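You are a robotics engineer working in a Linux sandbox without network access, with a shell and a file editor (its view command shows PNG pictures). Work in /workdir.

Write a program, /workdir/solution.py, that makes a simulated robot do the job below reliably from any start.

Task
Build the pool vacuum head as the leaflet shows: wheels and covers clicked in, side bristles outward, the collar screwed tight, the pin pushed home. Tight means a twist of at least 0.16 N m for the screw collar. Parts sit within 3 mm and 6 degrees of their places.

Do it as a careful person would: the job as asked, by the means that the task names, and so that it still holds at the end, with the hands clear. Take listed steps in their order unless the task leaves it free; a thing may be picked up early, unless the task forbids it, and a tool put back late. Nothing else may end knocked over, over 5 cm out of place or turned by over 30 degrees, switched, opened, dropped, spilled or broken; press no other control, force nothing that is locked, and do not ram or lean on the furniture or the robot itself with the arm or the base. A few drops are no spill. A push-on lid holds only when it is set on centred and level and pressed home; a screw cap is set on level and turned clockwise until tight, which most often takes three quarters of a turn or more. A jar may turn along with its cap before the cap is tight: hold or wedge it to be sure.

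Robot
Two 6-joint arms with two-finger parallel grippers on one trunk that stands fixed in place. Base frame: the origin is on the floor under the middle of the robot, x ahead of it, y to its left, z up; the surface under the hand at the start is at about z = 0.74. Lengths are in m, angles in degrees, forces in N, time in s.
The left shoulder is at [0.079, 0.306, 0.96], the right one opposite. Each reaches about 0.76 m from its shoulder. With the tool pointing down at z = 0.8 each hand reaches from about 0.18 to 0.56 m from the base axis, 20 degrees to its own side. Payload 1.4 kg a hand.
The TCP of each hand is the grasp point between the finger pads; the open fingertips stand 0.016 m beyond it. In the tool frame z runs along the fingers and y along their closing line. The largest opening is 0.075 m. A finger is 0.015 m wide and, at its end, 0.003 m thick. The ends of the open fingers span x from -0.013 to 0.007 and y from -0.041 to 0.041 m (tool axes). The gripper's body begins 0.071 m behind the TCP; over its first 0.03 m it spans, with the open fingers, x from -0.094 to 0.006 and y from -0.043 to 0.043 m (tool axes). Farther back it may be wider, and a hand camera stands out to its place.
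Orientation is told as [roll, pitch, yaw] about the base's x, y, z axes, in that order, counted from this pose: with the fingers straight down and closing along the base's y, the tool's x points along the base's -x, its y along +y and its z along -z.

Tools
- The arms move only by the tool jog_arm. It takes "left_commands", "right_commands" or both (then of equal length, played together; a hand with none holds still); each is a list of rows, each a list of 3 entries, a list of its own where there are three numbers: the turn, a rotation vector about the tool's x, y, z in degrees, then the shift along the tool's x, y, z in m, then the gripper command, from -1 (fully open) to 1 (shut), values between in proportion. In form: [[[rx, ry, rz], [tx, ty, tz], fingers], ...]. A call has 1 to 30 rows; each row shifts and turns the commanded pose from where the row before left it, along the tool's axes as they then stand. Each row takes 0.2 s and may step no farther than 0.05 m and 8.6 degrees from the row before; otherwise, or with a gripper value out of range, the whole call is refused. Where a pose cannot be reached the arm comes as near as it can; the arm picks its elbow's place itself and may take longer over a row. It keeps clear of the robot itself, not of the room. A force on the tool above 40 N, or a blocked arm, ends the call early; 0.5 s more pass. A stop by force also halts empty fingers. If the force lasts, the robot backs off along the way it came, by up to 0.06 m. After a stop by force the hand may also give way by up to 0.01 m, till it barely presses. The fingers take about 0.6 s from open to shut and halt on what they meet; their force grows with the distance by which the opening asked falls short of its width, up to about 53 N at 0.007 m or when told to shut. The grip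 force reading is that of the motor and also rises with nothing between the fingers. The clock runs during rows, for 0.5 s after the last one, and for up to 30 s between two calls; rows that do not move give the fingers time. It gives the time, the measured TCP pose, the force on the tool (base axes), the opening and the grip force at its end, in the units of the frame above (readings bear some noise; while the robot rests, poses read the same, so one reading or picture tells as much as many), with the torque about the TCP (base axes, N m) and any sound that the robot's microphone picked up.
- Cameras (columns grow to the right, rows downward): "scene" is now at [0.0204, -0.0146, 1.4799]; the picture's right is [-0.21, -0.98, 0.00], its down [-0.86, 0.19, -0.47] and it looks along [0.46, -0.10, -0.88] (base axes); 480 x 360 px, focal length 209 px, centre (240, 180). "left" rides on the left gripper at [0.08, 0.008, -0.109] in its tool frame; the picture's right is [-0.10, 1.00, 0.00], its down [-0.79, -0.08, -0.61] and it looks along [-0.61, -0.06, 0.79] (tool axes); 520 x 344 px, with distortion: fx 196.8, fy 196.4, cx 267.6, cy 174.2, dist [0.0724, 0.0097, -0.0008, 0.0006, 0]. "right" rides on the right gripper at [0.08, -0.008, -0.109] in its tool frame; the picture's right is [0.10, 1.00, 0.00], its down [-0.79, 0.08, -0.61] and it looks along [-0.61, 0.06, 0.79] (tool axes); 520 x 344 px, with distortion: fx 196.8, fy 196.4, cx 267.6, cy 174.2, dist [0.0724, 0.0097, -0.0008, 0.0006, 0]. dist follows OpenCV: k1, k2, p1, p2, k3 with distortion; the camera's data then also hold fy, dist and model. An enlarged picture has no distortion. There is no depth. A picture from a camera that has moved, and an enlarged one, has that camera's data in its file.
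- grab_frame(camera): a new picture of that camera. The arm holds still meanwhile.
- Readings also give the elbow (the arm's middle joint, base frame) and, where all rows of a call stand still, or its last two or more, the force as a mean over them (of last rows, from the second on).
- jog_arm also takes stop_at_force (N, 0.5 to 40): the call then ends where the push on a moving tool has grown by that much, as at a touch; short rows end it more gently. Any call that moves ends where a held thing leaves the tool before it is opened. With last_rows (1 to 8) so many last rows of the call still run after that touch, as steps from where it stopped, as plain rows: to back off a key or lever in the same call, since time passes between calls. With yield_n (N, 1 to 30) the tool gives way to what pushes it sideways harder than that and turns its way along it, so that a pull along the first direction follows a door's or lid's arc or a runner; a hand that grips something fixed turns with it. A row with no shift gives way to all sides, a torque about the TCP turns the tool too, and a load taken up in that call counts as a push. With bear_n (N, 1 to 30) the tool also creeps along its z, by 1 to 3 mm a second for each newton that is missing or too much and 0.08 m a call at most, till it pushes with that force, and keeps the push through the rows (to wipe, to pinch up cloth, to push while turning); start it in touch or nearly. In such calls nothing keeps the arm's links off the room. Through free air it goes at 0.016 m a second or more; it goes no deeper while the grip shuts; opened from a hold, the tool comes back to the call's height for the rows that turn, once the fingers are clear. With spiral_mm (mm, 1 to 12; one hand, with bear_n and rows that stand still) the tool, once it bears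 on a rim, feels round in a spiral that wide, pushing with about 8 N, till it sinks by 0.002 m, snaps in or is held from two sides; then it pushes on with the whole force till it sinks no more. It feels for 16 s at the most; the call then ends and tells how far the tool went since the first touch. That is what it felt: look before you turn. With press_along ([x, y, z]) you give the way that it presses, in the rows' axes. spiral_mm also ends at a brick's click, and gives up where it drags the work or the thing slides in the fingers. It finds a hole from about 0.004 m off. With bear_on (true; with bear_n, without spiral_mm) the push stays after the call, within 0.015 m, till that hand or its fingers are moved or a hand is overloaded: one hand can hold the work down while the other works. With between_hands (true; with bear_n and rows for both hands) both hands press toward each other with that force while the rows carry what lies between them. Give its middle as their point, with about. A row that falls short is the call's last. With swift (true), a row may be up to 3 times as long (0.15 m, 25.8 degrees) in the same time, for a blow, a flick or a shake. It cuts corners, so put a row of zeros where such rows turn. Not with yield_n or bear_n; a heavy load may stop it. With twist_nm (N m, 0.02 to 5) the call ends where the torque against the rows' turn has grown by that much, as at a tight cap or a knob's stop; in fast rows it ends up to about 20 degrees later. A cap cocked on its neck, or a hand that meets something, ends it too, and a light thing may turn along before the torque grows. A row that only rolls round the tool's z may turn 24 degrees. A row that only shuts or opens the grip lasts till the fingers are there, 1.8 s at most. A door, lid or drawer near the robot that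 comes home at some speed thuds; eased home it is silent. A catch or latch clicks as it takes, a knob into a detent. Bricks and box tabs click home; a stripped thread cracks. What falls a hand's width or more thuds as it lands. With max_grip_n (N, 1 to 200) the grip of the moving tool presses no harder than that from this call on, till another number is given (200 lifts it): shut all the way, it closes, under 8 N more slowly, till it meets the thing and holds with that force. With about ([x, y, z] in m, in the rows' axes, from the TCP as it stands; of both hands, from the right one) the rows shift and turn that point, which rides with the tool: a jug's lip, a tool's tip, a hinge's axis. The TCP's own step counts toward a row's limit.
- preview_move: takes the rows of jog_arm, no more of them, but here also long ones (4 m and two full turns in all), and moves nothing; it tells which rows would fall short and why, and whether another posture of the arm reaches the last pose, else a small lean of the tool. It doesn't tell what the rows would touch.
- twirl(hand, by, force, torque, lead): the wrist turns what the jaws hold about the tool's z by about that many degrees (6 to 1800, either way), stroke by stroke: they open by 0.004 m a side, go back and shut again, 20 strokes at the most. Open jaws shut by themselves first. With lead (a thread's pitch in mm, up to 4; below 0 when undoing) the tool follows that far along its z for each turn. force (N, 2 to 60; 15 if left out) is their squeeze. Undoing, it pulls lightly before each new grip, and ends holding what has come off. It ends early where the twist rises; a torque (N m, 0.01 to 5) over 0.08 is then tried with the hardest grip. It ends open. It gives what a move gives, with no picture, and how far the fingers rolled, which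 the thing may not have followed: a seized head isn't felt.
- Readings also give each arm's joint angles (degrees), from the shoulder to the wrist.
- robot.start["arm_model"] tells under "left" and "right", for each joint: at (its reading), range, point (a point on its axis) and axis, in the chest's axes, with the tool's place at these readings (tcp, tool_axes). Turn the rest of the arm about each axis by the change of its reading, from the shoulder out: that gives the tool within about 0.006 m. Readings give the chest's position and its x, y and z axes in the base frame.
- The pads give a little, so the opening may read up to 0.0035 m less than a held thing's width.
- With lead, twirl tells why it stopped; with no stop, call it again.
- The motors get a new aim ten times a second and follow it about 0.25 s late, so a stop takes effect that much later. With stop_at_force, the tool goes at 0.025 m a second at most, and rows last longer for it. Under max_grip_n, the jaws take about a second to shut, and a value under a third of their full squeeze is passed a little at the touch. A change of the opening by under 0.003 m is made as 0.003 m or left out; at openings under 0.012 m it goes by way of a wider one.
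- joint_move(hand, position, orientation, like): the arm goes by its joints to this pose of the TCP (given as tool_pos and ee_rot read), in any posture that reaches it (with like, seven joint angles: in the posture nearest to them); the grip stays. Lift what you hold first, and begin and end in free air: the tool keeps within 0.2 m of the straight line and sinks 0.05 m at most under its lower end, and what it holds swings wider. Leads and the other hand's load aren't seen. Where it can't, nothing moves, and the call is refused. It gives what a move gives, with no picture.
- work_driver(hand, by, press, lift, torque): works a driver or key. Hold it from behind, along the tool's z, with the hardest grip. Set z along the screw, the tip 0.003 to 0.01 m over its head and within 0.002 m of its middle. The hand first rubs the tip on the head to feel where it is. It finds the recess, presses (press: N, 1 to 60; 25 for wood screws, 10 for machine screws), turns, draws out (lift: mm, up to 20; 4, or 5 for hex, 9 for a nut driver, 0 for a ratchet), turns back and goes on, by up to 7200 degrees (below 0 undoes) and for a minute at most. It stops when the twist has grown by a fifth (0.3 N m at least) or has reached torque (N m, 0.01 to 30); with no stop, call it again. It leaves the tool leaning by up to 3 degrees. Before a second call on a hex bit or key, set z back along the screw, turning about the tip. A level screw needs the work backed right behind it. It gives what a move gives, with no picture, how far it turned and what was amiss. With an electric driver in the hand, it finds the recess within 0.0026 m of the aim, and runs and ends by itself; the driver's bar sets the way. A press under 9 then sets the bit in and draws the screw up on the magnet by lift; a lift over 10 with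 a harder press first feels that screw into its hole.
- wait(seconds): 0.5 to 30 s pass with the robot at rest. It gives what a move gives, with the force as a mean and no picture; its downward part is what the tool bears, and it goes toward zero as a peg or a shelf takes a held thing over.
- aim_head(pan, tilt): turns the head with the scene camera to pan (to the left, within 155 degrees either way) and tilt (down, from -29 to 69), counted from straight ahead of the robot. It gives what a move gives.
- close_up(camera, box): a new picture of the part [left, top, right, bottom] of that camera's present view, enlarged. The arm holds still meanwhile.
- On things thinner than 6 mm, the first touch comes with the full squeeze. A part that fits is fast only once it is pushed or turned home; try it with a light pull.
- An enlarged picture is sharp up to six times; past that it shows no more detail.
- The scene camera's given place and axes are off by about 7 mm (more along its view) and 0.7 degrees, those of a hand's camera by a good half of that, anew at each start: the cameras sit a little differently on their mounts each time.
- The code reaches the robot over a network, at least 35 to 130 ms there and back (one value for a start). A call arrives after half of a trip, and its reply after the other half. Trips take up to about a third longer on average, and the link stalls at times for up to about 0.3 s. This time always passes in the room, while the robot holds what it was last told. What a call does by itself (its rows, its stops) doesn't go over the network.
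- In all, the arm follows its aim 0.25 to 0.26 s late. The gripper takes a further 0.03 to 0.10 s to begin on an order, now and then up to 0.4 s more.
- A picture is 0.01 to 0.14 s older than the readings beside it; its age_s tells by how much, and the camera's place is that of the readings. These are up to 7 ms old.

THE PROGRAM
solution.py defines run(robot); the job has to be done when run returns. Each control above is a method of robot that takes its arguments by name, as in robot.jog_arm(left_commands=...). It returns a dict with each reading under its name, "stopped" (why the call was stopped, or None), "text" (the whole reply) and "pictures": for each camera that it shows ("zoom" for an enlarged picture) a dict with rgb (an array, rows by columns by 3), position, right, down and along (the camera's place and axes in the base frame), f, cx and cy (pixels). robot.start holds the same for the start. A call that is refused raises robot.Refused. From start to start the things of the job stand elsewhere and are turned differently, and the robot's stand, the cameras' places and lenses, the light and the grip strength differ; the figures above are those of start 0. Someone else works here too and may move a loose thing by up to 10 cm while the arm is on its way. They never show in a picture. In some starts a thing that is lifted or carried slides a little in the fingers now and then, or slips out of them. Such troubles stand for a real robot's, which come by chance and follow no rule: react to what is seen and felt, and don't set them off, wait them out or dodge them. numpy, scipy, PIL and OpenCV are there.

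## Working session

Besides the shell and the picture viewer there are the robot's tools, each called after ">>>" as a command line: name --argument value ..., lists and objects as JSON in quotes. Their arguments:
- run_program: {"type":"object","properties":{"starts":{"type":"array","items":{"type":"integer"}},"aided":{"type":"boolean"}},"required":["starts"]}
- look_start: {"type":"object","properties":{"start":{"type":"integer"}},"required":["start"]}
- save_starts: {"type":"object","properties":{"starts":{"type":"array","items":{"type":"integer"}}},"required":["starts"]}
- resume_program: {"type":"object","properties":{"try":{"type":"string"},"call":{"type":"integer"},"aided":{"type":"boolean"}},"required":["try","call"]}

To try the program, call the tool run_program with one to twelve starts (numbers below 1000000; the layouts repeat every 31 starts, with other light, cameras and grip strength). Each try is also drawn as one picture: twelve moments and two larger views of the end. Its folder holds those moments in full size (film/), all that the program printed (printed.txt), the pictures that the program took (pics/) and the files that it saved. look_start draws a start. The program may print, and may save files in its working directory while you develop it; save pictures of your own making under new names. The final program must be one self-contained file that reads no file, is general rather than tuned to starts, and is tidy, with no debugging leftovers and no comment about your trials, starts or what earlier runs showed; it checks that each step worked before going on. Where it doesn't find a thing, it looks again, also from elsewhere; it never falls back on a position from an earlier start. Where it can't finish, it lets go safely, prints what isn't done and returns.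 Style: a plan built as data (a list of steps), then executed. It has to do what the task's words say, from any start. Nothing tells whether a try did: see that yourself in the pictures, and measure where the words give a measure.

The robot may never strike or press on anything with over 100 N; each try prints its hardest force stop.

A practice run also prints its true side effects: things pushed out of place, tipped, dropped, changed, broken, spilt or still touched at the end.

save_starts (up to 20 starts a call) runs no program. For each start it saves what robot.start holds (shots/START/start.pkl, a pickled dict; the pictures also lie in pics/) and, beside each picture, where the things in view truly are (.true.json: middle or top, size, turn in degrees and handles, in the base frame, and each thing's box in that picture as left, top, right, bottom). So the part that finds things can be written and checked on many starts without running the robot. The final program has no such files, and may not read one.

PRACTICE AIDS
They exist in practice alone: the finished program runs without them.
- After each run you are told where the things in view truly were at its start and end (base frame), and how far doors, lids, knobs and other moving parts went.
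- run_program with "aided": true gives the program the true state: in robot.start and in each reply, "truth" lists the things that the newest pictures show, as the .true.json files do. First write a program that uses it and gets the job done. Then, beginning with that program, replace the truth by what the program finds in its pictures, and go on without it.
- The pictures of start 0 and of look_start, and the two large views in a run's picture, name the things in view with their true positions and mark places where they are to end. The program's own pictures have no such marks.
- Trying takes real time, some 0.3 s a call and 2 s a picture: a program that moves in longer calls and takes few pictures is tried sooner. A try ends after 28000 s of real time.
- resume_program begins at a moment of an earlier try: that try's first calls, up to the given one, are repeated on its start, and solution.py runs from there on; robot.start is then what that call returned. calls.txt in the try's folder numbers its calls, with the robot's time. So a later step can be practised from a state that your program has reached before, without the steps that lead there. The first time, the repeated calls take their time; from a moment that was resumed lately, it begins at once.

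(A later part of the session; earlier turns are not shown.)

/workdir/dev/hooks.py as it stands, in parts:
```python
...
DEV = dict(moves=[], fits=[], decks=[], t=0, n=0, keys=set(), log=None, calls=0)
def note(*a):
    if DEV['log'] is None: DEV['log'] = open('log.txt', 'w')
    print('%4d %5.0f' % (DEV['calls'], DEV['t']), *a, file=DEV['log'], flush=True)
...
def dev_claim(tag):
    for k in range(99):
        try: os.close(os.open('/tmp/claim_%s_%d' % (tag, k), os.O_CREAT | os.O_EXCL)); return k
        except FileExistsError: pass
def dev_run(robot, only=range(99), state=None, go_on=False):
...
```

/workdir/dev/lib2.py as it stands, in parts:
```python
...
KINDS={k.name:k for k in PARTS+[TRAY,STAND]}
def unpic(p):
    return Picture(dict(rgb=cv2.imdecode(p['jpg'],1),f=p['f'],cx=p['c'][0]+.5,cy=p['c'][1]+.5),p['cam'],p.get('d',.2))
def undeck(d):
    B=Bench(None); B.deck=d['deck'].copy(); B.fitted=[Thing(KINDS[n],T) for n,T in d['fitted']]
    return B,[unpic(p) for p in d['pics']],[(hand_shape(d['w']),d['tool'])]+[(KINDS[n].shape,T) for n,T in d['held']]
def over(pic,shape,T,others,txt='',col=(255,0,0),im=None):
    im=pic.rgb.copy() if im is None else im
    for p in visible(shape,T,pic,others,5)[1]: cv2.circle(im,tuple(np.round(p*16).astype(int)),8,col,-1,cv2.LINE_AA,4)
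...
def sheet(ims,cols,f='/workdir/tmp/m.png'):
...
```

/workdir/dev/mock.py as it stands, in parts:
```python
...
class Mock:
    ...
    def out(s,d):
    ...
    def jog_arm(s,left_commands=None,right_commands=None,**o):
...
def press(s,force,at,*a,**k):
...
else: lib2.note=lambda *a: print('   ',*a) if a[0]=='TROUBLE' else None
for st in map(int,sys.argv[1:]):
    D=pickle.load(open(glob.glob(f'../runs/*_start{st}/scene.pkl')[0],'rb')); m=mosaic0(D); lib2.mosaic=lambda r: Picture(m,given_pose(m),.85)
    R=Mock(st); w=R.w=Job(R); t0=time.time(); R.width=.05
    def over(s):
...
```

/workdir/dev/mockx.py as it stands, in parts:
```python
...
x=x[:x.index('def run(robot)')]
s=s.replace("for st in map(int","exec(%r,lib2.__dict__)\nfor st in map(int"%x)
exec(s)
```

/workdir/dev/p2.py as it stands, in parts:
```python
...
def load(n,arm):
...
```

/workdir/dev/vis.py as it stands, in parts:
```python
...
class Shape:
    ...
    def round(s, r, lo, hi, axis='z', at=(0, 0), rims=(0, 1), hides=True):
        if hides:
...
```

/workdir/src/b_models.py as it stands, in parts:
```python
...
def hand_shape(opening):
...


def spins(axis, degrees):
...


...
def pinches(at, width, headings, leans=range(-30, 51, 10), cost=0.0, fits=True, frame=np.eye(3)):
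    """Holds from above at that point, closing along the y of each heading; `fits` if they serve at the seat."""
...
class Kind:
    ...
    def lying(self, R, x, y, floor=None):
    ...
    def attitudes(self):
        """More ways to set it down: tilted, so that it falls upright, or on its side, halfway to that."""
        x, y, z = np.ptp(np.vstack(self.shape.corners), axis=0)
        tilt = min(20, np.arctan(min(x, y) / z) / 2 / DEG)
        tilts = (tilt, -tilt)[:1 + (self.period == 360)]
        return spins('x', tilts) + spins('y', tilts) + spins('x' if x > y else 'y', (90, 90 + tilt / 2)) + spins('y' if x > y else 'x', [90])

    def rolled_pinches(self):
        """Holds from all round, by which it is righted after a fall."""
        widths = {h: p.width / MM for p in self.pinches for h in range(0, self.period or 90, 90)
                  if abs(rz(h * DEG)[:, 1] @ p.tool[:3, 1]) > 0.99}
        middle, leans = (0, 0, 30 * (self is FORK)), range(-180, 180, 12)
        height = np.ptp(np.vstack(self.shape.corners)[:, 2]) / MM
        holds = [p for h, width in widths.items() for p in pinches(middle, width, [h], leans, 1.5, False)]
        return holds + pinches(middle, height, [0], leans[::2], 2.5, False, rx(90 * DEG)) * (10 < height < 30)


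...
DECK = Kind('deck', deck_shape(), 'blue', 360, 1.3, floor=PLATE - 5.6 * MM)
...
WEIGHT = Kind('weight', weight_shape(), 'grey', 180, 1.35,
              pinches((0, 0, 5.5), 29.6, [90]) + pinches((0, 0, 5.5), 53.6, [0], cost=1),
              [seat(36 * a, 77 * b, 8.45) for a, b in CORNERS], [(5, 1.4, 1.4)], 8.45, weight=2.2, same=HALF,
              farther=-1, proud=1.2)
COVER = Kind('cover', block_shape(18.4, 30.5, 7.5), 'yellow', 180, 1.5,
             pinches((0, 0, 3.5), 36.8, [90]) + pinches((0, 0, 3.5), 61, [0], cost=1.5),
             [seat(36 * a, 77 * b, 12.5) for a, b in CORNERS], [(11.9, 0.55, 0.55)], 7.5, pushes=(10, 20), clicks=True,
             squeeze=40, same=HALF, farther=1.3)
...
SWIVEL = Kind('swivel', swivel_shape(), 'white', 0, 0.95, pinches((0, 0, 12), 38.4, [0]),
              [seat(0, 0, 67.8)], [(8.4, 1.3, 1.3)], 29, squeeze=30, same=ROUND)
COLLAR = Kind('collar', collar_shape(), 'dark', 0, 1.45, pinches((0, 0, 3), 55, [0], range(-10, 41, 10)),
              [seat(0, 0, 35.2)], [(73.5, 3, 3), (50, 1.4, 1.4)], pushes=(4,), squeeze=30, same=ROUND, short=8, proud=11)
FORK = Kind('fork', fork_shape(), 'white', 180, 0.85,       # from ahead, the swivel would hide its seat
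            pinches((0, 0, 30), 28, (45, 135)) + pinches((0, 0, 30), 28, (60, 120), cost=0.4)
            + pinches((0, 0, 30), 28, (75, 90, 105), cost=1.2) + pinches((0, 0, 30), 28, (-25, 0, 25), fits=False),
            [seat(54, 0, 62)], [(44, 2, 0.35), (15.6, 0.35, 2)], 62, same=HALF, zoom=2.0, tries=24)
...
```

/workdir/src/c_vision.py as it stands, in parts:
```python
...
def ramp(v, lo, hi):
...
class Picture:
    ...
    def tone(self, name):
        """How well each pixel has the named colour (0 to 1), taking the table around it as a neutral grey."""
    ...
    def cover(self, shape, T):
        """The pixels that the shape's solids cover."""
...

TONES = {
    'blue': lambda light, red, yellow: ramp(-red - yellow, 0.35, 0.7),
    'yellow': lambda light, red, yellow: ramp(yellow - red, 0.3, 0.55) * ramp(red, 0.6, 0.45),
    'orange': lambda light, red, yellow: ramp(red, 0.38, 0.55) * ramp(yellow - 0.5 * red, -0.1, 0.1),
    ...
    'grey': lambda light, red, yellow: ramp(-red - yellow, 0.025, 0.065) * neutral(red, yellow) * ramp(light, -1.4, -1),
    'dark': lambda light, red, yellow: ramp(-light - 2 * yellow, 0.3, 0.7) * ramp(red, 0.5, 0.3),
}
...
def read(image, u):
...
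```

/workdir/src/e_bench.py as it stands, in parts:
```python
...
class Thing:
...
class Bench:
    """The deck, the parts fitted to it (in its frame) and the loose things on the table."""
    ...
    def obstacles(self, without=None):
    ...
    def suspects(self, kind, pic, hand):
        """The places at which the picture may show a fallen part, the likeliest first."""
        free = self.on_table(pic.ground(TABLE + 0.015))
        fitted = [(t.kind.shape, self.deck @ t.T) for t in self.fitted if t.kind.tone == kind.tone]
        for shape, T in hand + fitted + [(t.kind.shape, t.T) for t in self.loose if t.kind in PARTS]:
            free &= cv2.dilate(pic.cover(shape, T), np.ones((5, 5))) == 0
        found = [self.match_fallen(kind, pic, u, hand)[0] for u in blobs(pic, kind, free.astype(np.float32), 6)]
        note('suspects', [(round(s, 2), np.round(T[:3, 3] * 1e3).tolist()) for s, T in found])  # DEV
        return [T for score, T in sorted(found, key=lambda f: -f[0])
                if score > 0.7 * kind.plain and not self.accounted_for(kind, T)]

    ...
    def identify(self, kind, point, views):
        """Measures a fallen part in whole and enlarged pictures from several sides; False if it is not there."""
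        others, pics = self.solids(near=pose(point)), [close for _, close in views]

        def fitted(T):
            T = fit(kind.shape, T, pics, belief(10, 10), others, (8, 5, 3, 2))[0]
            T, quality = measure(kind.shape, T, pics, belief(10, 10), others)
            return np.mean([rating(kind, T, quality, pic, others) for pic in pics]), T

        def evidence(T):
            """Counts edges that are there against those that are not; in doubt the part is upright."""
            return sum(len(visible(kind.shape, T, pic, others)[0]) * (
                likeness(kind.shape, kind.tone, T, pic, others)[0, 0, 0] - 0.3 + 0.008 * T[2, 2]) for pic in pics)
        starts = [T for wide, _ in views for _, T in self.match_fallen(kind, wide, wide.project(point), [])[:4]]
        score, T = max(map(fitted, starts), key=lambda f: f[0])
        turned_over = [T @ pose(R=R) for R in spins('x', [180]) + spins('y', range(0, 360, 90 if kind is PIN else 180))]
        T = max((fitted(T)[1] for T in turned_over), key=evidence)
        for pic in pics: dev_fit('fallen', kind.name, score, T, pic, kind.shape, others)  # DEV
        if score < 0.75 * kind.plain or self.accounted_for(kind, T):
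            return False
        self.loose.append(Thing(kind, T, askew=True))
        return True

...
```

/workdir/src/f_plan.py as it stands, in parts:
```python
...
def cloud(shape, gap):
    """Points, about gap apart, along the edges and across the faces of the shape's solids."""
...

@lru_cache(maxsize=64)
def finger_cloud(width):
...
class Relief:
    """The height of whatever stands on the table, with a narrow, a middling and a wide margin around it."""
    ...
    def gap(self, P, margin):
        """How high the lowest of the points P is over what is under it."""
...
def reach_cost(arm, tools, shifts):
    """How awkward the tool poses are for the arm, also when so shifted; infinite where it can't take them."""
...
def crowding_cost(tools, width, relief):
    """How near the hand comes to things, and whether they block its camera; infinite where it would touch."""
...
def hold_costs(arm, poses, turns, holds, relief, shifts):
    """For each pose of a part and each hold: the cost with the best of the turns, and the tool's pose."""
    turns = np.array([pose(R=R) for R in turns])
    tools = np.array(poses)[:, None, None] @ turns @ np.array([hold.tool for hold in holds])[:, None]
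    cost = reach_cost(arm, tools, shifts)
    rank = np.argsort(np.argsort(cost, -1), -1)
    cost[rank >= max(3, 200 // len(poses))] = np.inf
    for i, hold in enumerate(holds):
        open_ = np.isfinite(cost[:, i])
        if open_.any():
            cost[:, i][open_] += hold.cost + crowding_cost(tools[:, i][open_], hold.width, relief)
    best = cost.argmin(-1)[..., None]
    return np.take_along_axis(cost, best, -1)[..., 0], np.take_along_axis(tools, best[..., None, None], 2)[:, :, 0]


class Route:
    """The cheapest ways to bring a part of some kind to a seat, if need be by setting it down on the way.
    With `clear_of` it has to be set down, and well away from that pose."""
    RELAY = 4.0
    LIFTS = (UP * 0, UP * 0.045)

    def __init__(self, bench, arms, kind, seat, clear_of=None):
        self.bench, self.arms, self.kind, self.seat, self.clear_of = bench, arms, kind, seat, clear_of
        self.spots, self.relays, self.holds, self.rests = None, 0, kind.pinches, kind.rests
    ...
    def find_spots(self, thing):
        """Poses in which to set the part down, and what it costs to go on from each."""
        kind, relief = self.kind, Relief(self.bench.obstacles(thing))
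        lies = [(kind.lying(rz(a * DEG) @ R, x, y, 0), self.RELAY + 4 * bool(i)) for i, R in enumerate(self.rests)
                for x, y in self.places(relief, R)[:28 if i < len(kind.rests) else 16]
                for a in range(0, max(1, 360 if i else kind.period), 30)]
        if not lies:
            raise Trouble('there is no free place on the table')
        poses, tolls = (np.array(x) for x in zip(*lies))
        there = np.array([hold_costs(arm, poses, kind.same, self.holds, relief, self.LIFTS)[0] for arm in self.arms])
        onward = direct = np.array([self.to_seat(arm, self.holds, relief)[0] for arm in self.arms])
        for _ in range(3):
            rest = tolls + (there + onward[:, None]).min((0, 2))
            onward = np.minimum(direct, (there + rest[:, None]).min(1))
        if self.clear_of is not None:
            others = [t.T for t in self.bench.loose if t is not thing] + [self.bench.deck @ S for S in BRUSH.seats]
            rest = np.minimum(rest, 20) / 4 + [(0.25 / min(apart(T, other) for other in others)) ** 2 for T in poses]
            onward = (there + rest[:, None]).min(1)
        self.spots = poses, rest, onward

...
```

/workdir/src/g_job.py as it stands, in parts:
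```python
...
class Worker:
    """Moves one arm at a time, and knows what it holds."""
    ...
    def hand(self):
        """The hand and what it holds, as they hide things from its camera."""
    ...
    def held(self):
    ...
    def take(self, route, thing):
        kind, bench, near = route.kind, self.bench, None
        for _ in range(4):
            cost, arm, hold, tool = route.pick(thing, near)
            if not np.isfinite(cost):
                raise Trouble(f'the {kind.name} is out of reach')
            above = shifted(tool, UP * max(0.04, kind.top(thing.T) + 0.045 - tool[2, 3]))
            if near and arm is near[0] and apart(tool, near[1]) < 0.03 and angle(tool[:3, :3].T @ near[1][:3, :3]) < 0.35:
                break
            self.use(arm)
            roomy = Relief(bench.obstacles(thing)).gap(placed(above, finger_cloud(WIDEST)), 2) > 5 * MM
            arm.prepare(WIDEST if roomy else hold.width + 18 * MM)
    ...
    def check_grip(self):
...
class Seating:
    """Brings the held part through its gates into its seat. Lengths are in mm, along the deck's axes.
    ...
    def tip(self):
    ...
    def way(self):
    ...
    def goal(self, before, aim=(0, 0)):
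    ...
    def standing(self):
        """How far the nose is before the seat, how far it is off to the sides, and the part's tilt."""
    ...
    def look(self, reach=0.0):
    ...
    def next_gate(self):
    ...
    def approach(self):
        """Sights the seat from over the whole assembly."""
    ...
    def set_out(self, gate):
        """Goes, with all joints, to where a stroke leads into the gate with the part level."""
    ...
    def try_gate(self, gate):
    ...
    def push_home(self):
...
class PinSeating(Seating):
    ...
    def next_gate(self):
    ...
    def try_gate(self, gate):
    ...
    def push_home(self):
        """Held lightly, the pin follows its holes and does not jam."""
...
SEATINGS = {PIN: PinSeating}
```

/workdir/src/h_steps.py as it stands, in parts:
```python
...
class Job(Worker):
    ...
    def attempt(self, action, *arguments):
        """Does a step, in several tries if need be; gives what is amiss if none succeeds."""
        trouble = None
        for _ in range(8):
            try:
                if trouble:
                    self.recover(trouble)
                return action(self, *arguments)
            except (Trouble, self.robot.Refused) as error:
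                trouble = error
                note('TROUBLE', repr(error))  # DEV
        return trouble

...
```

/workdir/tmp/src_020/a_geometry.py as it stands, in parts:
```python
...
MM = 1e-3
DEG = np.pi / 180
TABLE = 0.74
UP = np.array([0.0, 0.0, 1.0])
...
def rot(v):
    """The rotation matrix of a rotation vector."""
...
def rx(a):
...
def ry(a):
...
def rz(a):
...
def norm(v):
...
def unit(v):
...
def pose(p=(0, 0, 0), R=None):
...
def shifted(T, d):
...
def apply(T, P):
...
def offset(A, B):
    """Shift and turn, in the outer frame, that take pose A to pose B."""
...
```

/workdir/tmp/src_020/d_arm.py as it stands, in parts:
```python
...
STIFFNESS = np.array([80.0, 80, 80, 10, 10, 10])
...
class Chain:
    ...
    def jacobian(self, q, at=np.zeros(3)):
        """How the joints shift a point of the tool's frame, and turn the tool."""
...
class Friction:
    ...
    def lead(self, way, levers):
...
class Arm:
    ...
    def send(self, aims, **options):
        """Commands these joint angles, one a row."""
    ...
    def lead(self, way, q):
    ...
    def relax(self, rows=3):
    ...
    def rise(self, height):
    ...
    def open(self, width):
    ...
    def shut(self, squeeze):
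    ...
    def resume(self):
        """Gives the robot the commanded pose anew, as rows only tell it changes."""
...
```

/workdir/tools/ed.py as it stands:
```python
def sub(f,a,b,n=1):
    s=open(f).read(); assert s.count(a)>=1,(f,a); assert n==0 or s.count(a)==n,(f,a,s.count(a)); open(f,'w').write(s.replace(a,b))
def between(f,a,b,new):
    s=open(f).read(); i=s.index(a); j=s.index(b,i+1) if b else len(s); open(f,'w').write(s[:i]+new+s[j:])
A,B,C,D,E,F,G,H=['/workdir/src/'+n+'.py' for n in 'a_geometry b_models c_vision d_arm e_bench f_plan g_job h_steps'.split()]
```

```bash
cd /workdir/tools && cat > /tmp/e5.py <<'E'
from ed import *
sub(B,'''        return holds + pinches(middle, height, [0], leans[::2], 2.5, False, rx(90 * DEG)) * (10 < height < 30)
''','''        if 10 < height < 30:
            holds += pinches(middle, height, [0], leans[::2], 2.5, False, rx(90 * DEG))
        return holds
''')
E
PYTHONPATH=. python /tmp/e5.py; cd ../dev; export OMP_NUM_THREADS=1; ( (for k in weight cover swivel pin; do timeout 250 python q6.py $k $([ $k = weight ] && echo 5 || echo 1) 2>&1| cut -c10- | sed "s/^/$k /"; done) &  (for k in fork brush collar; do timeout 280 python q6.py $k 2 2>&1 | cut -c10- | sed "s/^/$k /"; done); wait) | sort | sed 's/ s each//'
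```

```text
brush 66 down ['X(673,-357 free 2.9 crowded 2.9 rest 4.0)', 'X(567,-123 free 2.1 crowded 2.1 rest 4.0)'] 7.7
brush 66 end ['X(704,-338 free inf crowded inf rest 4.0)', 's.'] 7.4
brush 66 side ['u.', 's.'] 6.9
brush 69 down ['su.', 's.'] 6.2
brush 69 end ['u.', 'u.'] 6.5
brush 69 side ['uu.', 'uu.'] 6.7
brush 70 down ['su.', 's.'] 6.3
brush 70 end ['s.', 'su.'] 4.6
brush 70 side ['u.', 's.'] 5.8
collar 66 down ['s.', 's.'] 15.6
collar 66 end ['s.', '.'] 15.5
collar 66 side ['s.', 's.'] 15.6
collar 69 down ['s.', 'X(517,-48 free 2.0 crowded 2.3 rest 4.3)'] 14.6
collar 69 end ['u.', 's.'] 15.1
collar 69 side ['s.', 'u.'] 14.1
collar 70 down ['s.', 's.'] 14.1
collar 70 end ['s.', 's.'] 14.2
collar 70 side ['s.', 'u.'] 14.2
cover 66 down ['X(427,-289 free 1.5 crowded 1.5 rest 4.2)'] 4.9
cover 66 end ['u.'] 3.6
cover 66 side ['su.'] 4.0
cover 69 down ['X(540,-335 free 1.5 crowded 1.7 rest 4.1)'] 4.2
cover 69 end ['.'] 4.1
cover 69 side ['su.'] 4.2
cover 70 down ['su.'] 4.5
cover 70 end ['s.'] 4.3
cover 70 side ['u.'] 4.2
fork 66 down ['X(575,-181 free 1.8 crowded 1.8 rest 4.9)', 's.'] 9.1
fork 66 end ['s.', '.'] 9.8
fork 66 side ['X(609,-225 free inf crowded inf rest 4.9)', 'su.'] 9.9
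fork 69 down ['su.', 'X(526,-123 free 1.7 crowded 1.7 rest 4.9)'] 6.3
fork 69 end ['s.', 's.'] 6.2
fork 69 side ['u.', 'su.'] 6.9
fork 70 down ['X(525,-122 free 1.8 crowded 1.8 rest 5.2)', 's.'] 8.4
fork 70 end ['u.', '.'] 6.7
fork 70 side ['su.', 'u.'] 6.7
pin 66 down ['X(547,-239 free 1.5 crowded inf rest 6.4)'] 4.3
pin 66 end ['suu.'] 4.3
pin 66 side ['X(514,-292 free 2.5 crowded 2.5 rest 6.4)'] 4.2
pin 69 down ['X(478,-255 free 1.5 crowded 1.5 rest 6.4)'] 3.6
pin 69 end ['u.'] 3.4
pin 69 side ['X(530,-256 free 2.5 crowded 2.5 rest 6.4)'] 2.8
pin 70 down ['X(518,-216 free 1.6 crowded 1.6 rest 6.4)'] 3.4
pin 70 end ['suu.'] 3.8
pin 70 side ['X(456,-229 free 2.6 crowded 2.6 rest 6.4)'] 3.5
swivel 66 down ['s.'] 10.3
swivel 66 end ['u.'] 9.3
swivel 66 side ['u.'] 11.8
swivel 69 down ['s.'] 9.8
swivel 69 end ['s.'] 11.9
swivel 69 side ['s.'] 11.8
swivel 70 down ['s.'] 11.0
swivel 70 end ['u.'] 11.4
swivel 70 side ['u.'] 10.7
weight 66 down ['s.', 's.', 's.', 's.', 'su.'] 4.7
weight 66 end ['.', 'u.', 'u.', 'u.', 'u.'] 4.8
weight 66 side ['su.', 'su.', 'u.', 'su.', 's.'] 4.3
weight 69 down ['s.', 's.', 's.', 's.', 'su.'] 3.9
weight 69 end ['u.', '.', '.', '.', '.'] 1.7
weight 69 side ['s.', 'su.', 'u.', 's.', 'u.'] 3.3
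weight 70 down ['s.', 's.', 's.', 's.', 's.'] 3.2
weight 70 end ['s.', '.', 's.', 's.', 'u.'] 3.4
weight 70 side ['u.', 'su.', 'su.', 'u.', 'su.'] 3.6
```

```bash
cd /workdir/tools && cat > /tmp/e6.py <<'E'
from ed import *
sub(B,'''        return spins('x', tilts) + spins('y', tilts) + spins('x' if x > y else 'y', (90, 90 + tilt / 2)) + spins('y' if x > y else 'x', [90])
''','''        long, short = 'xy' if x > y else 'yx'
        return spins(long, (*tilts, 90, 90 + tilt / 2, 180)) + spins(short, (*tilts, 90))
''')
sub(B,'''"""More ways to set it down: tilted, so that it falls upright, or on its side, halfway to that."""''','''"""More ways to set it down: tilted, so that it falls upright, or on another of its sides."""''')
sub(F,"        for _ in range(3):\n            rest = tolls","        for _ in range(4):\n            rest = tolls")
E
PYTHONPATH=. python /tmp/e6.py; cd ../dev; cat > q7.py <<'E'
from lib2 import *
import lib2
lib2.note=lambda *a: print(*a)
ims=[]
for run,name,tmin in (('020_start69','weight',400),('020_start66','weight',600),('020_start70','fork',1700),('020_start71','weight',600),('017_start38','cover',1000),('017_start40','brush',1100)):
    D=pickle.load(open('../runs/%s/data.pkl'%run,'rb')); d=[d for d in D['decks'] if d['t']>tmin and len(d['pics'])>1]
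    d=max(d[:12] if name!='fork' else d,key=lambda d:d['tool'][2,3]); B,pics,hand=undeck(d); kind=KINDS[name]; B.middle=np.r_[B.deck[:2,3],TABLE]
    print(run,[np.round((B.deck@t.T)[:3,3]*1e3).tolist() for t in B.fitted if t.kind is kind]); B.fitted=[t for t in B.fitted if t.kind is not kind]
    t0=time.time(); S=B.suspects(kind,pics[0],hand); print(time.time()-t0); im=pics[0].rgb.copy()
    for T in S: over(pics[0],kind.shape,T,[],im=im)
    ims.append(im)
sheet(ims,3)
E
OMP_NUM_THREADS=1 python q7.py
```

```text
020_start69 [[374.0, -86.0, 765.0], [446.0, -86.0, 765.0], [374.0, 68.0, 765.0]]
suspects [(2.17, [374.0, 67.0, 775.0]), (1.23, [548.0, -104.0, 758.0]), (1.73, [513.0, -93.0, 769.0]), (1.33, [517.0, -85.0, 765.0]), (0.87, [778.0, 375.0, 758.0]), (0.88, [607.0, 565.0, 759.0])]
12.227861166000366
020_start66 [[490.0, -130.0, 764.0], [418.0, -129.0, 765.0], [491.0, 24.0, 764.0], [419.0, 25.0, 765.0]]
suspects [(2.53, [419.0, 24.0, 764.0]), (1.82, [491.0, 22.0, 765.0]), (1.25, [498.0, 113.0, 782.0]), (1.41, [500.0, -82.0, 790.0]), (0.94, [707.0, 496.0, 762.0]), (0.38, [743.0, 399.0, 756.0])]
15.513298511505127
020_start70 [[462.0, 7.0, 818.0]]
suspects [(1.35, [452.0, 70.0, 792.0]), (1.01, [502.0, -83.0, 793.0]), (0.8, [554.0, 33.0, 777.0]), (1.08, [373.0, -97.0, 769.0]), (1.46, [226.0, -51.0, 759.0]), (1.15, [258.0, 51.0, 788.0])]
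25.507535219192505
020_start71 [[351.0, -37.0, 765.0], [423.0, -37.0, 765.0], [352.0, 117.0, 765.0], [424.0, 117.0, 765.0]]
suspects [(2.09, [351.0, 118.0, 772.0]), (1.86, [423.0, 117.0, 765.0]), (0.97, [497.0, -37.0, 772.0]), (1.3, [494.0, -40.0, 771.0]), (1.44, [514.0, -56.0, 766.0]), (1.56, [427.0, 201.0, 784.0])]
13.283775091171265
017_start38 [[384.0, 76.0, 769.0], [456.0, 75.0, 770.0], [382.0, -78.0, 769.0], [454.0, -79.0, 769.0]]
suspects [(2.44, [382.0, 71.0, 766.0]), (1.52, [420.0, 17.0, 783.0]), (2.45, [456.0, 70.0, 767.0]), (1.48, [414.0, 172.0, 794.0]), (1.33, [432.0, 171.0, 795.0])]
12.830521583557129
017_start40 []
suspects [(1.7, [298.0, 128.0, 786.0]), (1.57, [296.0, 99.0, 786.0]), (1.58, [293.0, 66.0, 783.0]), (1.79, [290.0, 57.0, 792.0]), (1.53, [317.0, 62.0, 793.0]), (1.64, [359.0, 128.0, 786.0])]
44.84253764152527
```

View /workdir/tmp/m.png

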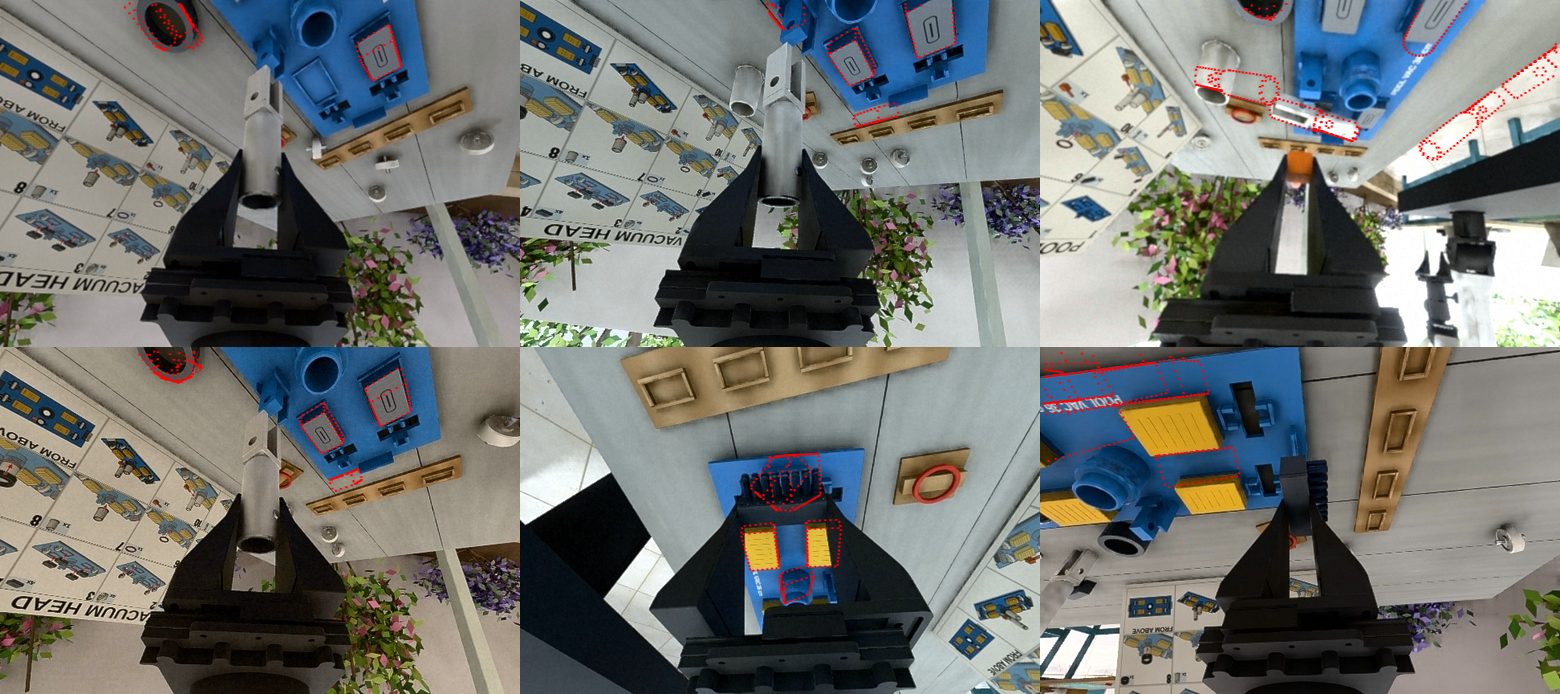

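```bash
cd /workdir/dev; cat > q8.py <<'E'
from lib2 import *
def stats(pic,mask):
    pic.tone('blue'); M=np.dstack(pic.maps['relative'])[cv2.erode(mask,np.ones((5,5)))>0]
    return ' '.join('%5.2f..%5.2f..%5.2f'%tuple(np.percentile(M[:,i],[15,50,85])) for i in range(3)) if len(M)>20 else '-'
for run in ('017_start38','017_start40','017_start42','017_start49','019_start63','019_start66','019_start70','019_start81'):
    D=pickle.load(open('../runs/%s/data.pkl'%run,'rb')); d=D['decks'][4]; B,pics,hand=undeck(d); pic=pics[0]
    print(run,'deck  ',stats(pic,pic.cover(DECK.shape,B.deck)&~pic.cover(*hand[0])))
    for name in ('brush','collar','cover'):
        for f in [f for f in D['fits'] if f['name']==name and f['stage']=='inspect'][:1]:
            pic=unpic(f); print(run,name.ljust(6),stats(pic,pic.cover(KINDS[name].shape,f['T'])&~pic.cover(hand_shape(f['w']),f['tool'])))
E
OMP_NUM_THREADS=1 python q8.py | sort -k2,2 -s
```

```text
017_start38 brush  -1.43..-1.33..-0.62 -0.24..-0.19..-0.08 -0.15..-0.10..-0.09
017_start40 brush  -1.93..-1.49..-0.65 -0.34..-0.19..-0.05 -0.37..-0.19..-0.11
017_start42 brush  -1.30..-0.94..-0.66 -0.05..-0.04.. 0.01 -0.09..-0.07.. 0.01
017_start49 brush  -1.01..-0.57..-0.49 -0.03..-0.02.. 0.00 -0.07..-0.06..-0.01
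019_start63 collar -1.68..-0.95..-0.47 -0.06..-0.04.. 0.06 -0.08..-0.04.. 0.38
019_start66 collar -1.89..-1.21..-0.35 -0.25..-0.13..-0.04 -0.18..-0.11..-0.09
019_start70 collar -2.00..-1.44..-0.41 -0.81..-0.16..-0.04 -0.44..-0.09.. 0.02
019_start81 collar -1.94..-1.50..-0.45 -0.04.. 0.01.. 0.11 -0.08.. 0.03.. 0.42
017_start38 cover  -0.08.. 0.02.. 0.04  0.24.. 0.25.. 0.25  1.18.. 1.30.. 1.45
017_start40 cover  -0.04.. 0.05.. 0.09  0.24.. 0.25.. 0.26  1.55.. 1.71.. 1.83
017_start42 cover   0.19.. 0.25.. 0.29  0.22.. 0.23.. 0.24  1.64.. 1.85.. 2.03
017_start49 cover  -0.01.. 0.07.. 0.10  0.24.. 0.24.. 0.25  1.18.. 1.35.. 1.53
017_start38 deck   -0.79..-0.32..-0.24 -1.17..-0.92..-0.79 -0.53..-0.48..-0.45
017_start40 deck   -0.75..-0.39..-0.27 -1.28..-0.88..-0.72 -0.56..-0.50..-0.46
017_start42 deck   -0.74..-0.40..-0.27 -1.30..-1.05..-0.80 -0.58..-0.53..-0.50
017_start49 deck   -0.86..-0.49..-0.33 -1.18..-0.87..-0.65 -0.54..-0.49..-0.45
019_start63 deck   -0.91..-0.37..-0.26 -0.97..-0.71..-0.50 -0.53..-0.47..-0.42
019_start66 deck   -0.85..-0.37..-0.20 -1.28..-0.83..-0.58 -0.56..-0.48..-0.44
019_start70 deck   -0.73..-0.33..-0.18 -1.00..-0.69..-0.58 -0.52..-0.47..-0.44
019_start81 deck   -0.76..-0.36..-0.24 -1.03..-0.78..-0.64 -0.55..-0.51..-0.47
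```

```bash
cd /workdir/tools && cat > /tmp/e7.py <<'E'
from ed import *
sub(C,'''TONES = {''','''def deck_blue(light, red, yellow):
    return ramp(-red - yellow, 0.7, 1.0) * ramp(light, -1.5, -1.0)


TONES = {''')
sub(C,"ramp(yellow - red, 0.3, 0.55) * ramp(red, 0.6, 0.45),","ramp(yellow - red, 0.3, 0.55) * ramp(red, 0.6, 0.45) * ramp(yellow, 0, 0.3),")
sub(C,"ramp(-light - 2 * yellow, 0.3, 0.7) * ramp(red, 0.5, 0.3),","(ramp(-light - 2 * yellow, 0.3, 0.7) * ramp(red, 0.5, 0.3)\n                                        * (1 - deck_blue(light, red, yellow))),")
sub(E,"if score < 0.75 * kind.plain or self.accounted_for","if score < 0.9 * kind.plain or self.accounted_for")
sub(E,"if score > 0.7 * kind.plain and not self.accounted_for","if score > 0.85 * kind.plain and not self.accounted_for")
sub(H,'''            except (Trouble, self.robot.Refused) as error:
                trouble = error
                note('TROUBLE', repr(error))  # DEV
''','''            except Exception as error:
                trouble = error
                note('TROUBLE', repr(error), '' if isinstance(error, Trouble) else __import__('traceback').format_exc())  # DEV
''')
E
PYTHONPATH=. python /tmp/e7.py; cd ../dev; cat > x21.py <<'E'
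RNG = np.random.default_rng(); DROPS = {}
_listen = Arm.listen
def listen(arm, reply):
    if reply.get('truth'): DEV['truth'] = reply['truth']
    _listen(arm, reply)
Arm.listen = listen
_travel = Worker.travel
def travel(w, goal):
    if w.hold and DROPS.get(w.kind.name, 0) > 0 and w.hold.fits and not DEV.get('busy'):
        DROPS[w.kind.name] -= 1; arm, b = w.arm, w.bench; part = w.held(); DEV['busy'] = True
        rel = Relief(b.obstacles()); pts = cloud(w.kind.shape, 8 * MM)
        for _ in range(400):
            deck = RNG.random() < .55; f = RNG.random()
            p = apply(b.deck, np.array([RNG.uniform(-.08, .08), RNG.uniform(-.185, .185), 0])) if deck else part[:3, 3] * f + goal[:3, 3] * (1 - f)
            tilt = RNG.uniform(0, 20 if deck else 60) * DEG; a = RNG.uniform(0, 7)
            T = pose(p, rot(np.array([np.cos(a), np.sin(a), 0]) * tilt) @ rz(RNG.uniform(-1, 1)) @ part[:3, :3]); T = shifted(T, UP * (RNG.uniform(.015, .045) - rel.gap(apply(T, pts), 2)))
            tool = T @ w.hold.tool
            if T[2, 3] < .87 and np.isfinite(reach_cost(arm, tool[None], [0 * UP, .06 * UP])[0] + crowding_cost(tool[None], w.hold.width, rel)[0]): break
        try: _travel(w, tool)
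        finally: DEV['busy'] = False
        note('DROP', w.kind.name, deck, T[:3, 3] * 1e3, 'tilt %.0f' % (tilt / DEG)); width = w.hold.width
        arm.open(width + 8 * MM); arm.open(width + 8 * MM); arm.shut(30); w.check_grip()
    return _travel(w, goal)
Worker.travel = travel
_identify = Bench.identify
def identify(b, kind, point, views):
    ok = _identify(b, kind, point, views); T = b.loose[-1].T if ok else pose(point)
    near = sorted((t for t in DEV.get('truth') or [] if isinstance(t, dict)), key=lambda t: norm(np.array(t.get('middle', t.get('top', [9, 9, 9]))) - T[:3, 3]))[:1]
    note('IDENT', kind.name, ok, T[:3, 3] * 1e3, 'up', np.round(T[2, :3], 2).tolist(), str(near)[:150]); return ok
Bench.identify = identify

class Rubbing(Seating):
    def insist(self):
        gate = self.next_gate(); side = self.bench.deck[:3, :3] @ self.across[np.argmin(gate[1:])]; arm = self.arm
        arm.press(self.way() * 2.5, self.tip(), self.way() * 2 * MM, 3)
        J = arm.chain.jacobian(arm.q, self.tip())[:3]; n = 56
        wave = np.sin(np.arange(n) * 2 * np.pi / 8) * np.linspace(.8, 3, n)
        arm.send(arm.aim + np.outer(wave, side @ J / STIFFNESS)); arm.relax(2)
class Spiral(Seating):
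    def insist(self):
        arm = self.arm
        r = arm.robot.jog_arm(**{arm.side + '_commands': [[[0, 0, 0], [0, 0, 0], arm.fingers]] * 3}, bear_n=5, spiral_mm=2, press_along=list(self.way() @ arm.T[:3, :3]))
        arm.take(r); note('SPIRAL', {k: str(v)[:200] for k, v in r.items() if not k.startswith(('left_', 'right_', 'chest', 'head', 'text', 'truth', 'pictures'))})
        arm.aim = arm.q + arm.lead(np.zeros(6), arm.q); arm.resume()
class ForkTrials:
    def __init__(s, w, seat, tool): s.a = w, seat, tool
    def run(s):
        for trial in range(9):
            self = (Seating, Rubbing, Spiral)[trial % 3](*s.a); note('TRIAL fork', trial); d0 = self.bench.deck; out = []; t0 = DEV['t']
            if trial % 3: self.odds = np.roll(self.odds, RNG.choice([-4, 4], 2), (0, 1))
            self.approach(); self.set_out(self.kind.gates[0])
            for _ in range(8):
                gate = self.next_gate()
                if gate is None:
                    self.push_home(); self.arm.relax(); self.look(); break
                self.try_gate(gate); out.append(int(gate[0]))
            note('RESULT fork', type(self).__name__, out, '%.1f' % self.standing()[0], self.standing()[1], 'deck', offset(d0, self.bench.deck)[[0, 1, 5]] / [MM, MM, DEG], DEV['t'] - t0)
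            self.arm.rise(0.05)
        Seating(*s.a).run()
def run(robot):
    k = dev_claim('x21')
    if k % 5 == 2:
        SEATINGS[FORK] = ForkTrials; steps = [0, 5, 6, 7, 8, 19, 20, 21]
    elif k % 5 in (0, 3):
        steps = [0, 5, 6, 7, 8, 9, 10]; DROPS.update(weight=5, cover=2)
    elif k % 5 == 1:
        steps = [0, 1, 2, 5, 6, 13, 15]; DROPS.update(wheel=2, weight=2, brush=1, ring=1)
    else:
        steps = [0, 5, 16, 17, 19, 20]; DROPS.update(weight=1, swivel=1, collar=1, fork=1, pin=1)
    print('group', k % 5); dev_run(robot, steps, go_on=True)
E
mkdir -p ../tmp/old_over; mv ../tmp/over*.pkl ../tmp/old_over/; export OMP_NUM_THREADS=1; (python mock.py 31 32 33 34 35 36 37 38 39 40 > /tmp/m1.txt 2>&1 & python mock.py 41 42 43 44 45 46 47 48 49 50 > /tmp/m2.txt 2>&1; wait); cat /tmp/m1.txt /tmp/m2.txt | cut -c1-200
```

```text
31 missing ['pin'] 31 calls 519 time 1366 cpu 64 relays wheel wheel wheel cover pin
32 missing [] 32 calls 442 time 1157 cpu 38 relays
33 missing [] 33 calls 478 time 1262 cpu 56 relays wheel cover pin
34 missing ['brush'] 34 calls 488 time 1287 cpu 43 relays weight brush brush
35 missing [] 35 calls 513 time 1332 cpu 63 relays wheel wheel brush brush fork ASIDE(372,-598)
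36 missing [] 36 calls 496 time 1279 cpu 48 relays brush fork ASIDE(612,-418) brush
37 missing [] 37 calls 479 time 1272 cpu 46 relays cover brush pin
38 missing [] 38 calls 457 time 1174 cpu 39 relays brush
39 missing [] 39 calls 476 time 1253 cpu 46 relays PULL-weight cover brush
40 missing [] 40 calls 472 time 1233 cpu 38 relays brush pin
41 missing [] 41 calls 539 time 1417 cpu 73 relays wheel wheel wheel weight PULL-cover brush pin
42 missing ['fork'] 42 calls 456 time 1189 cpu 33 relays weight
43 missing [] 43 calls 484 time 1273 cpu 57 relays wheel wheel weight pin
44 missing [] 44 calls 456 time 1187 cpu 46 relays pin
45 missing [] 45 calls 505 time 1318 cpu 58 relays wheel wheel weight weight cover
46 missing [] 46 calls 437 time 1148 cpu 38 relays
47 missing [] 47 calls 481 time 1278 cpu 36 relays brush fork PULL-pin
48 missing [] 48 calls 456 time 1193 cpu 49 relays wheel
49 missing [] 49 calls 499 time 1313 cpu 45 relays fork ASIDE(540,-454) brush pin
50 missing [] 50 calls 520 time 1391 cpu 61 relays wheel wheel weight fork ASIDE(300,-84) PULL-pin PULL-pin
```

```bash
cd /workdir/dev; cat > mockd.py <<'E'
import sys,re
x=open(sys.argv.pop(1)).read(); s=open('mock.py').read()
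x='DEV={"t":0}\n'+x[:x.index('def run(robot)')].replace("note('DROP',","R.width=0; DEV['T']=w.kind.lying(rz(RNG.random()*7)@[np.eye(3),ry(90*DEG)][RNG.integers(2) if w.kind in (WEIGHT,COVER,SWIVEL,COLLAR,FORK) else 0],*T[:2,3],.027*deck); note('DROP',")+'''
DROPS.update(weight=2,cover=1,wheel=1,brush=1,swivel=1,fork=1,pin=1,collar=1,ring=1); SEATINGS[FORK]=ForkTrials
Bench.suspects=lambda b,*a:[DEV['T']]
Bench.identify=lambda b,k,p,v:(note('VIEWS',[round(np.degrees(np.arccos(unit(a[0].T[:3,3]-p)@unit(c[0].T[:3,3]-p)))) for a,c in zip(v,v[1:]+v[:1])]),b.loose.append(Thing(k,DEV['T'],True)),True)[2]
'''
s=s.replace("for st in map(int","exec(%r,lib2.__dict__)\nfor st in map(int"%x).replace("t0=time.time(); R.width=.05","t0=time.time(); R.width=.05; lib2.R=R")
exec(s)
E
export OMP_NUM_THREADS=1; (V=DROP,VIEWS,TROUBLE timeout 560 python mockd.py x21.py 32 > /tmp/m1.txt 2>&1 & V=DROP,VIEWS,TROUBLE timeout 560 python mockd.py x21.py 38 > /tmp/m2.txt 2>&1; wait); cat /tmp/m1.txt /tmp/m2.txt | grep -vE "^fit the|Lost\('the .* has slipped" | cut -c1-200
```

```text
find the parts and calibrate the arms
32 missing [] fit the wheel no. 1
   DROP wheel True [ 299.1  -257.31  807.46] tilt 4
   VIEWS [48, 50, 44]
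   DROP weight False [361.98 313.15 805.37] tilt 38
   VIEWS [38, 65, 43]
   DROP weight False [360.37 283.88 800.9 ] tilt 28
   VIEWS [38, 60, 46]
   DROP cover True [408.5  -74.92 829.76] tilt 5
   VIEWS [46, 51, 45]
   TROUBLE Trouble('the cover is out of reach') 
   TROUBLE Trouble('the cover is out of reach') 
   TROUBLE Trouble('the cover is out of reach') 
   TROUBLE Trouble('the cover is out of reach') 
   TROUBLE Trouble('the cover is out of reach') 
   TROUBLE Trouble('the cover is out of reach') 
   TROUBLE Trouble('the cover is out of reach') 
32 FAILED fit the cover no. 1 Trouble('the cover is out of reach')
32 calls 286 time 798 cpu 210 relaysbash: 10918 Killed                     V=DROP,VIEWS,TROUBLE timeout 560 python mockd.py x21.py 38 > /tmp/m2.txt 2>&1
```

```bash
cd /workdir/tools && cat > /tmp/e8.py <<'E'
from ed import *
between(F,"    turns = np.array([pose(R=R) for R in turns])\n","class Route:",'''    poses, turns, costs, chosen = np.array(poses)[:, None], np.array([pose(R=R) for R in turns]), [], []
    for hold in holds:
        tools = poses @ (turns @ hold.tool)
        cost, downward = np.full(tools.shape[:2], np.inf), tools[..., 2, 2] < -0.5
        cost[downward] = reach_cost(arm, tools[downward], shifts)
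        cost[np.argsort(np.argsort(cost, -1), -1) >= max(3, 200 // len(poses))] = np.inf
        reached = np.isfinite(cost)
        batches = np.array_split(tools[reached], reached.sum() // 300 + 1)
        cost[reached] += hold.cost + np.concatenate([crowding_cost(batch, hold.width, relief) for batch in batches])
        best = np.arange(len(poses)), cost.argmin(1)
        costs.append(cost[best])
        chosen.append(tools[best])
    return np.stack(costs, 1), np.stack(chosen, 1)


''')
sub(F,"@lru_cache(maxsize=64)","@lru_cache(maxsize=256)")
E
PYTHONPATH=. python /tmp/e8.py; cd ../dev; sed -i 's/\.027\*deck/.036*deck/' mockd.py; export OMP_NUM_THREADS=1; (V=DROP,VIEWS,TROUBLE timeout 570 /usr/bin/time -f %MkB python mockd.py x21.py 32 > /tmp/m1.txt 2>&1 & V=DROP,VIEWS,TROUBLE timeout 570 python mockd.py x21.py 38 > /tmp/m2.txt 2>&1; wait); cat /tmp/m1.txt /tmp/m2.txt | grep -vE "^fit the|Lost\('the .* has slipped|VIEWS" | cut -c1-200
```

```text
timeout: failed to run command ‘/usr/bin/time’: No such file or directory
find the parts and calibrate the arms
38 missing [] fit the wheel no. 1
   DROP wheel False [463.58  61.41 825.37] tilt 40
   DROP weight True [444.67 159.37 821.05] tilt 0
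   DROP weight True [475.67  14.11 846.46] tilt 20
   TROUBLE Trouble('the weight is out of reach') 
   TROUBLE Trouble('the weight is out of reach') 
   TROUBLE Trouble('the weight is out of reach') 
   TROUBLE Trouble('the weight is out of reach') 
   TROUBLE Trouble('the weight is out of reach') 
   TROUBLE Trouble('the weight is out of reach') 
38 FAILED fit the weight no. 1 Trouble('the weight is out of reach')
38 calls 202 time 569 cpu 130 relays
```

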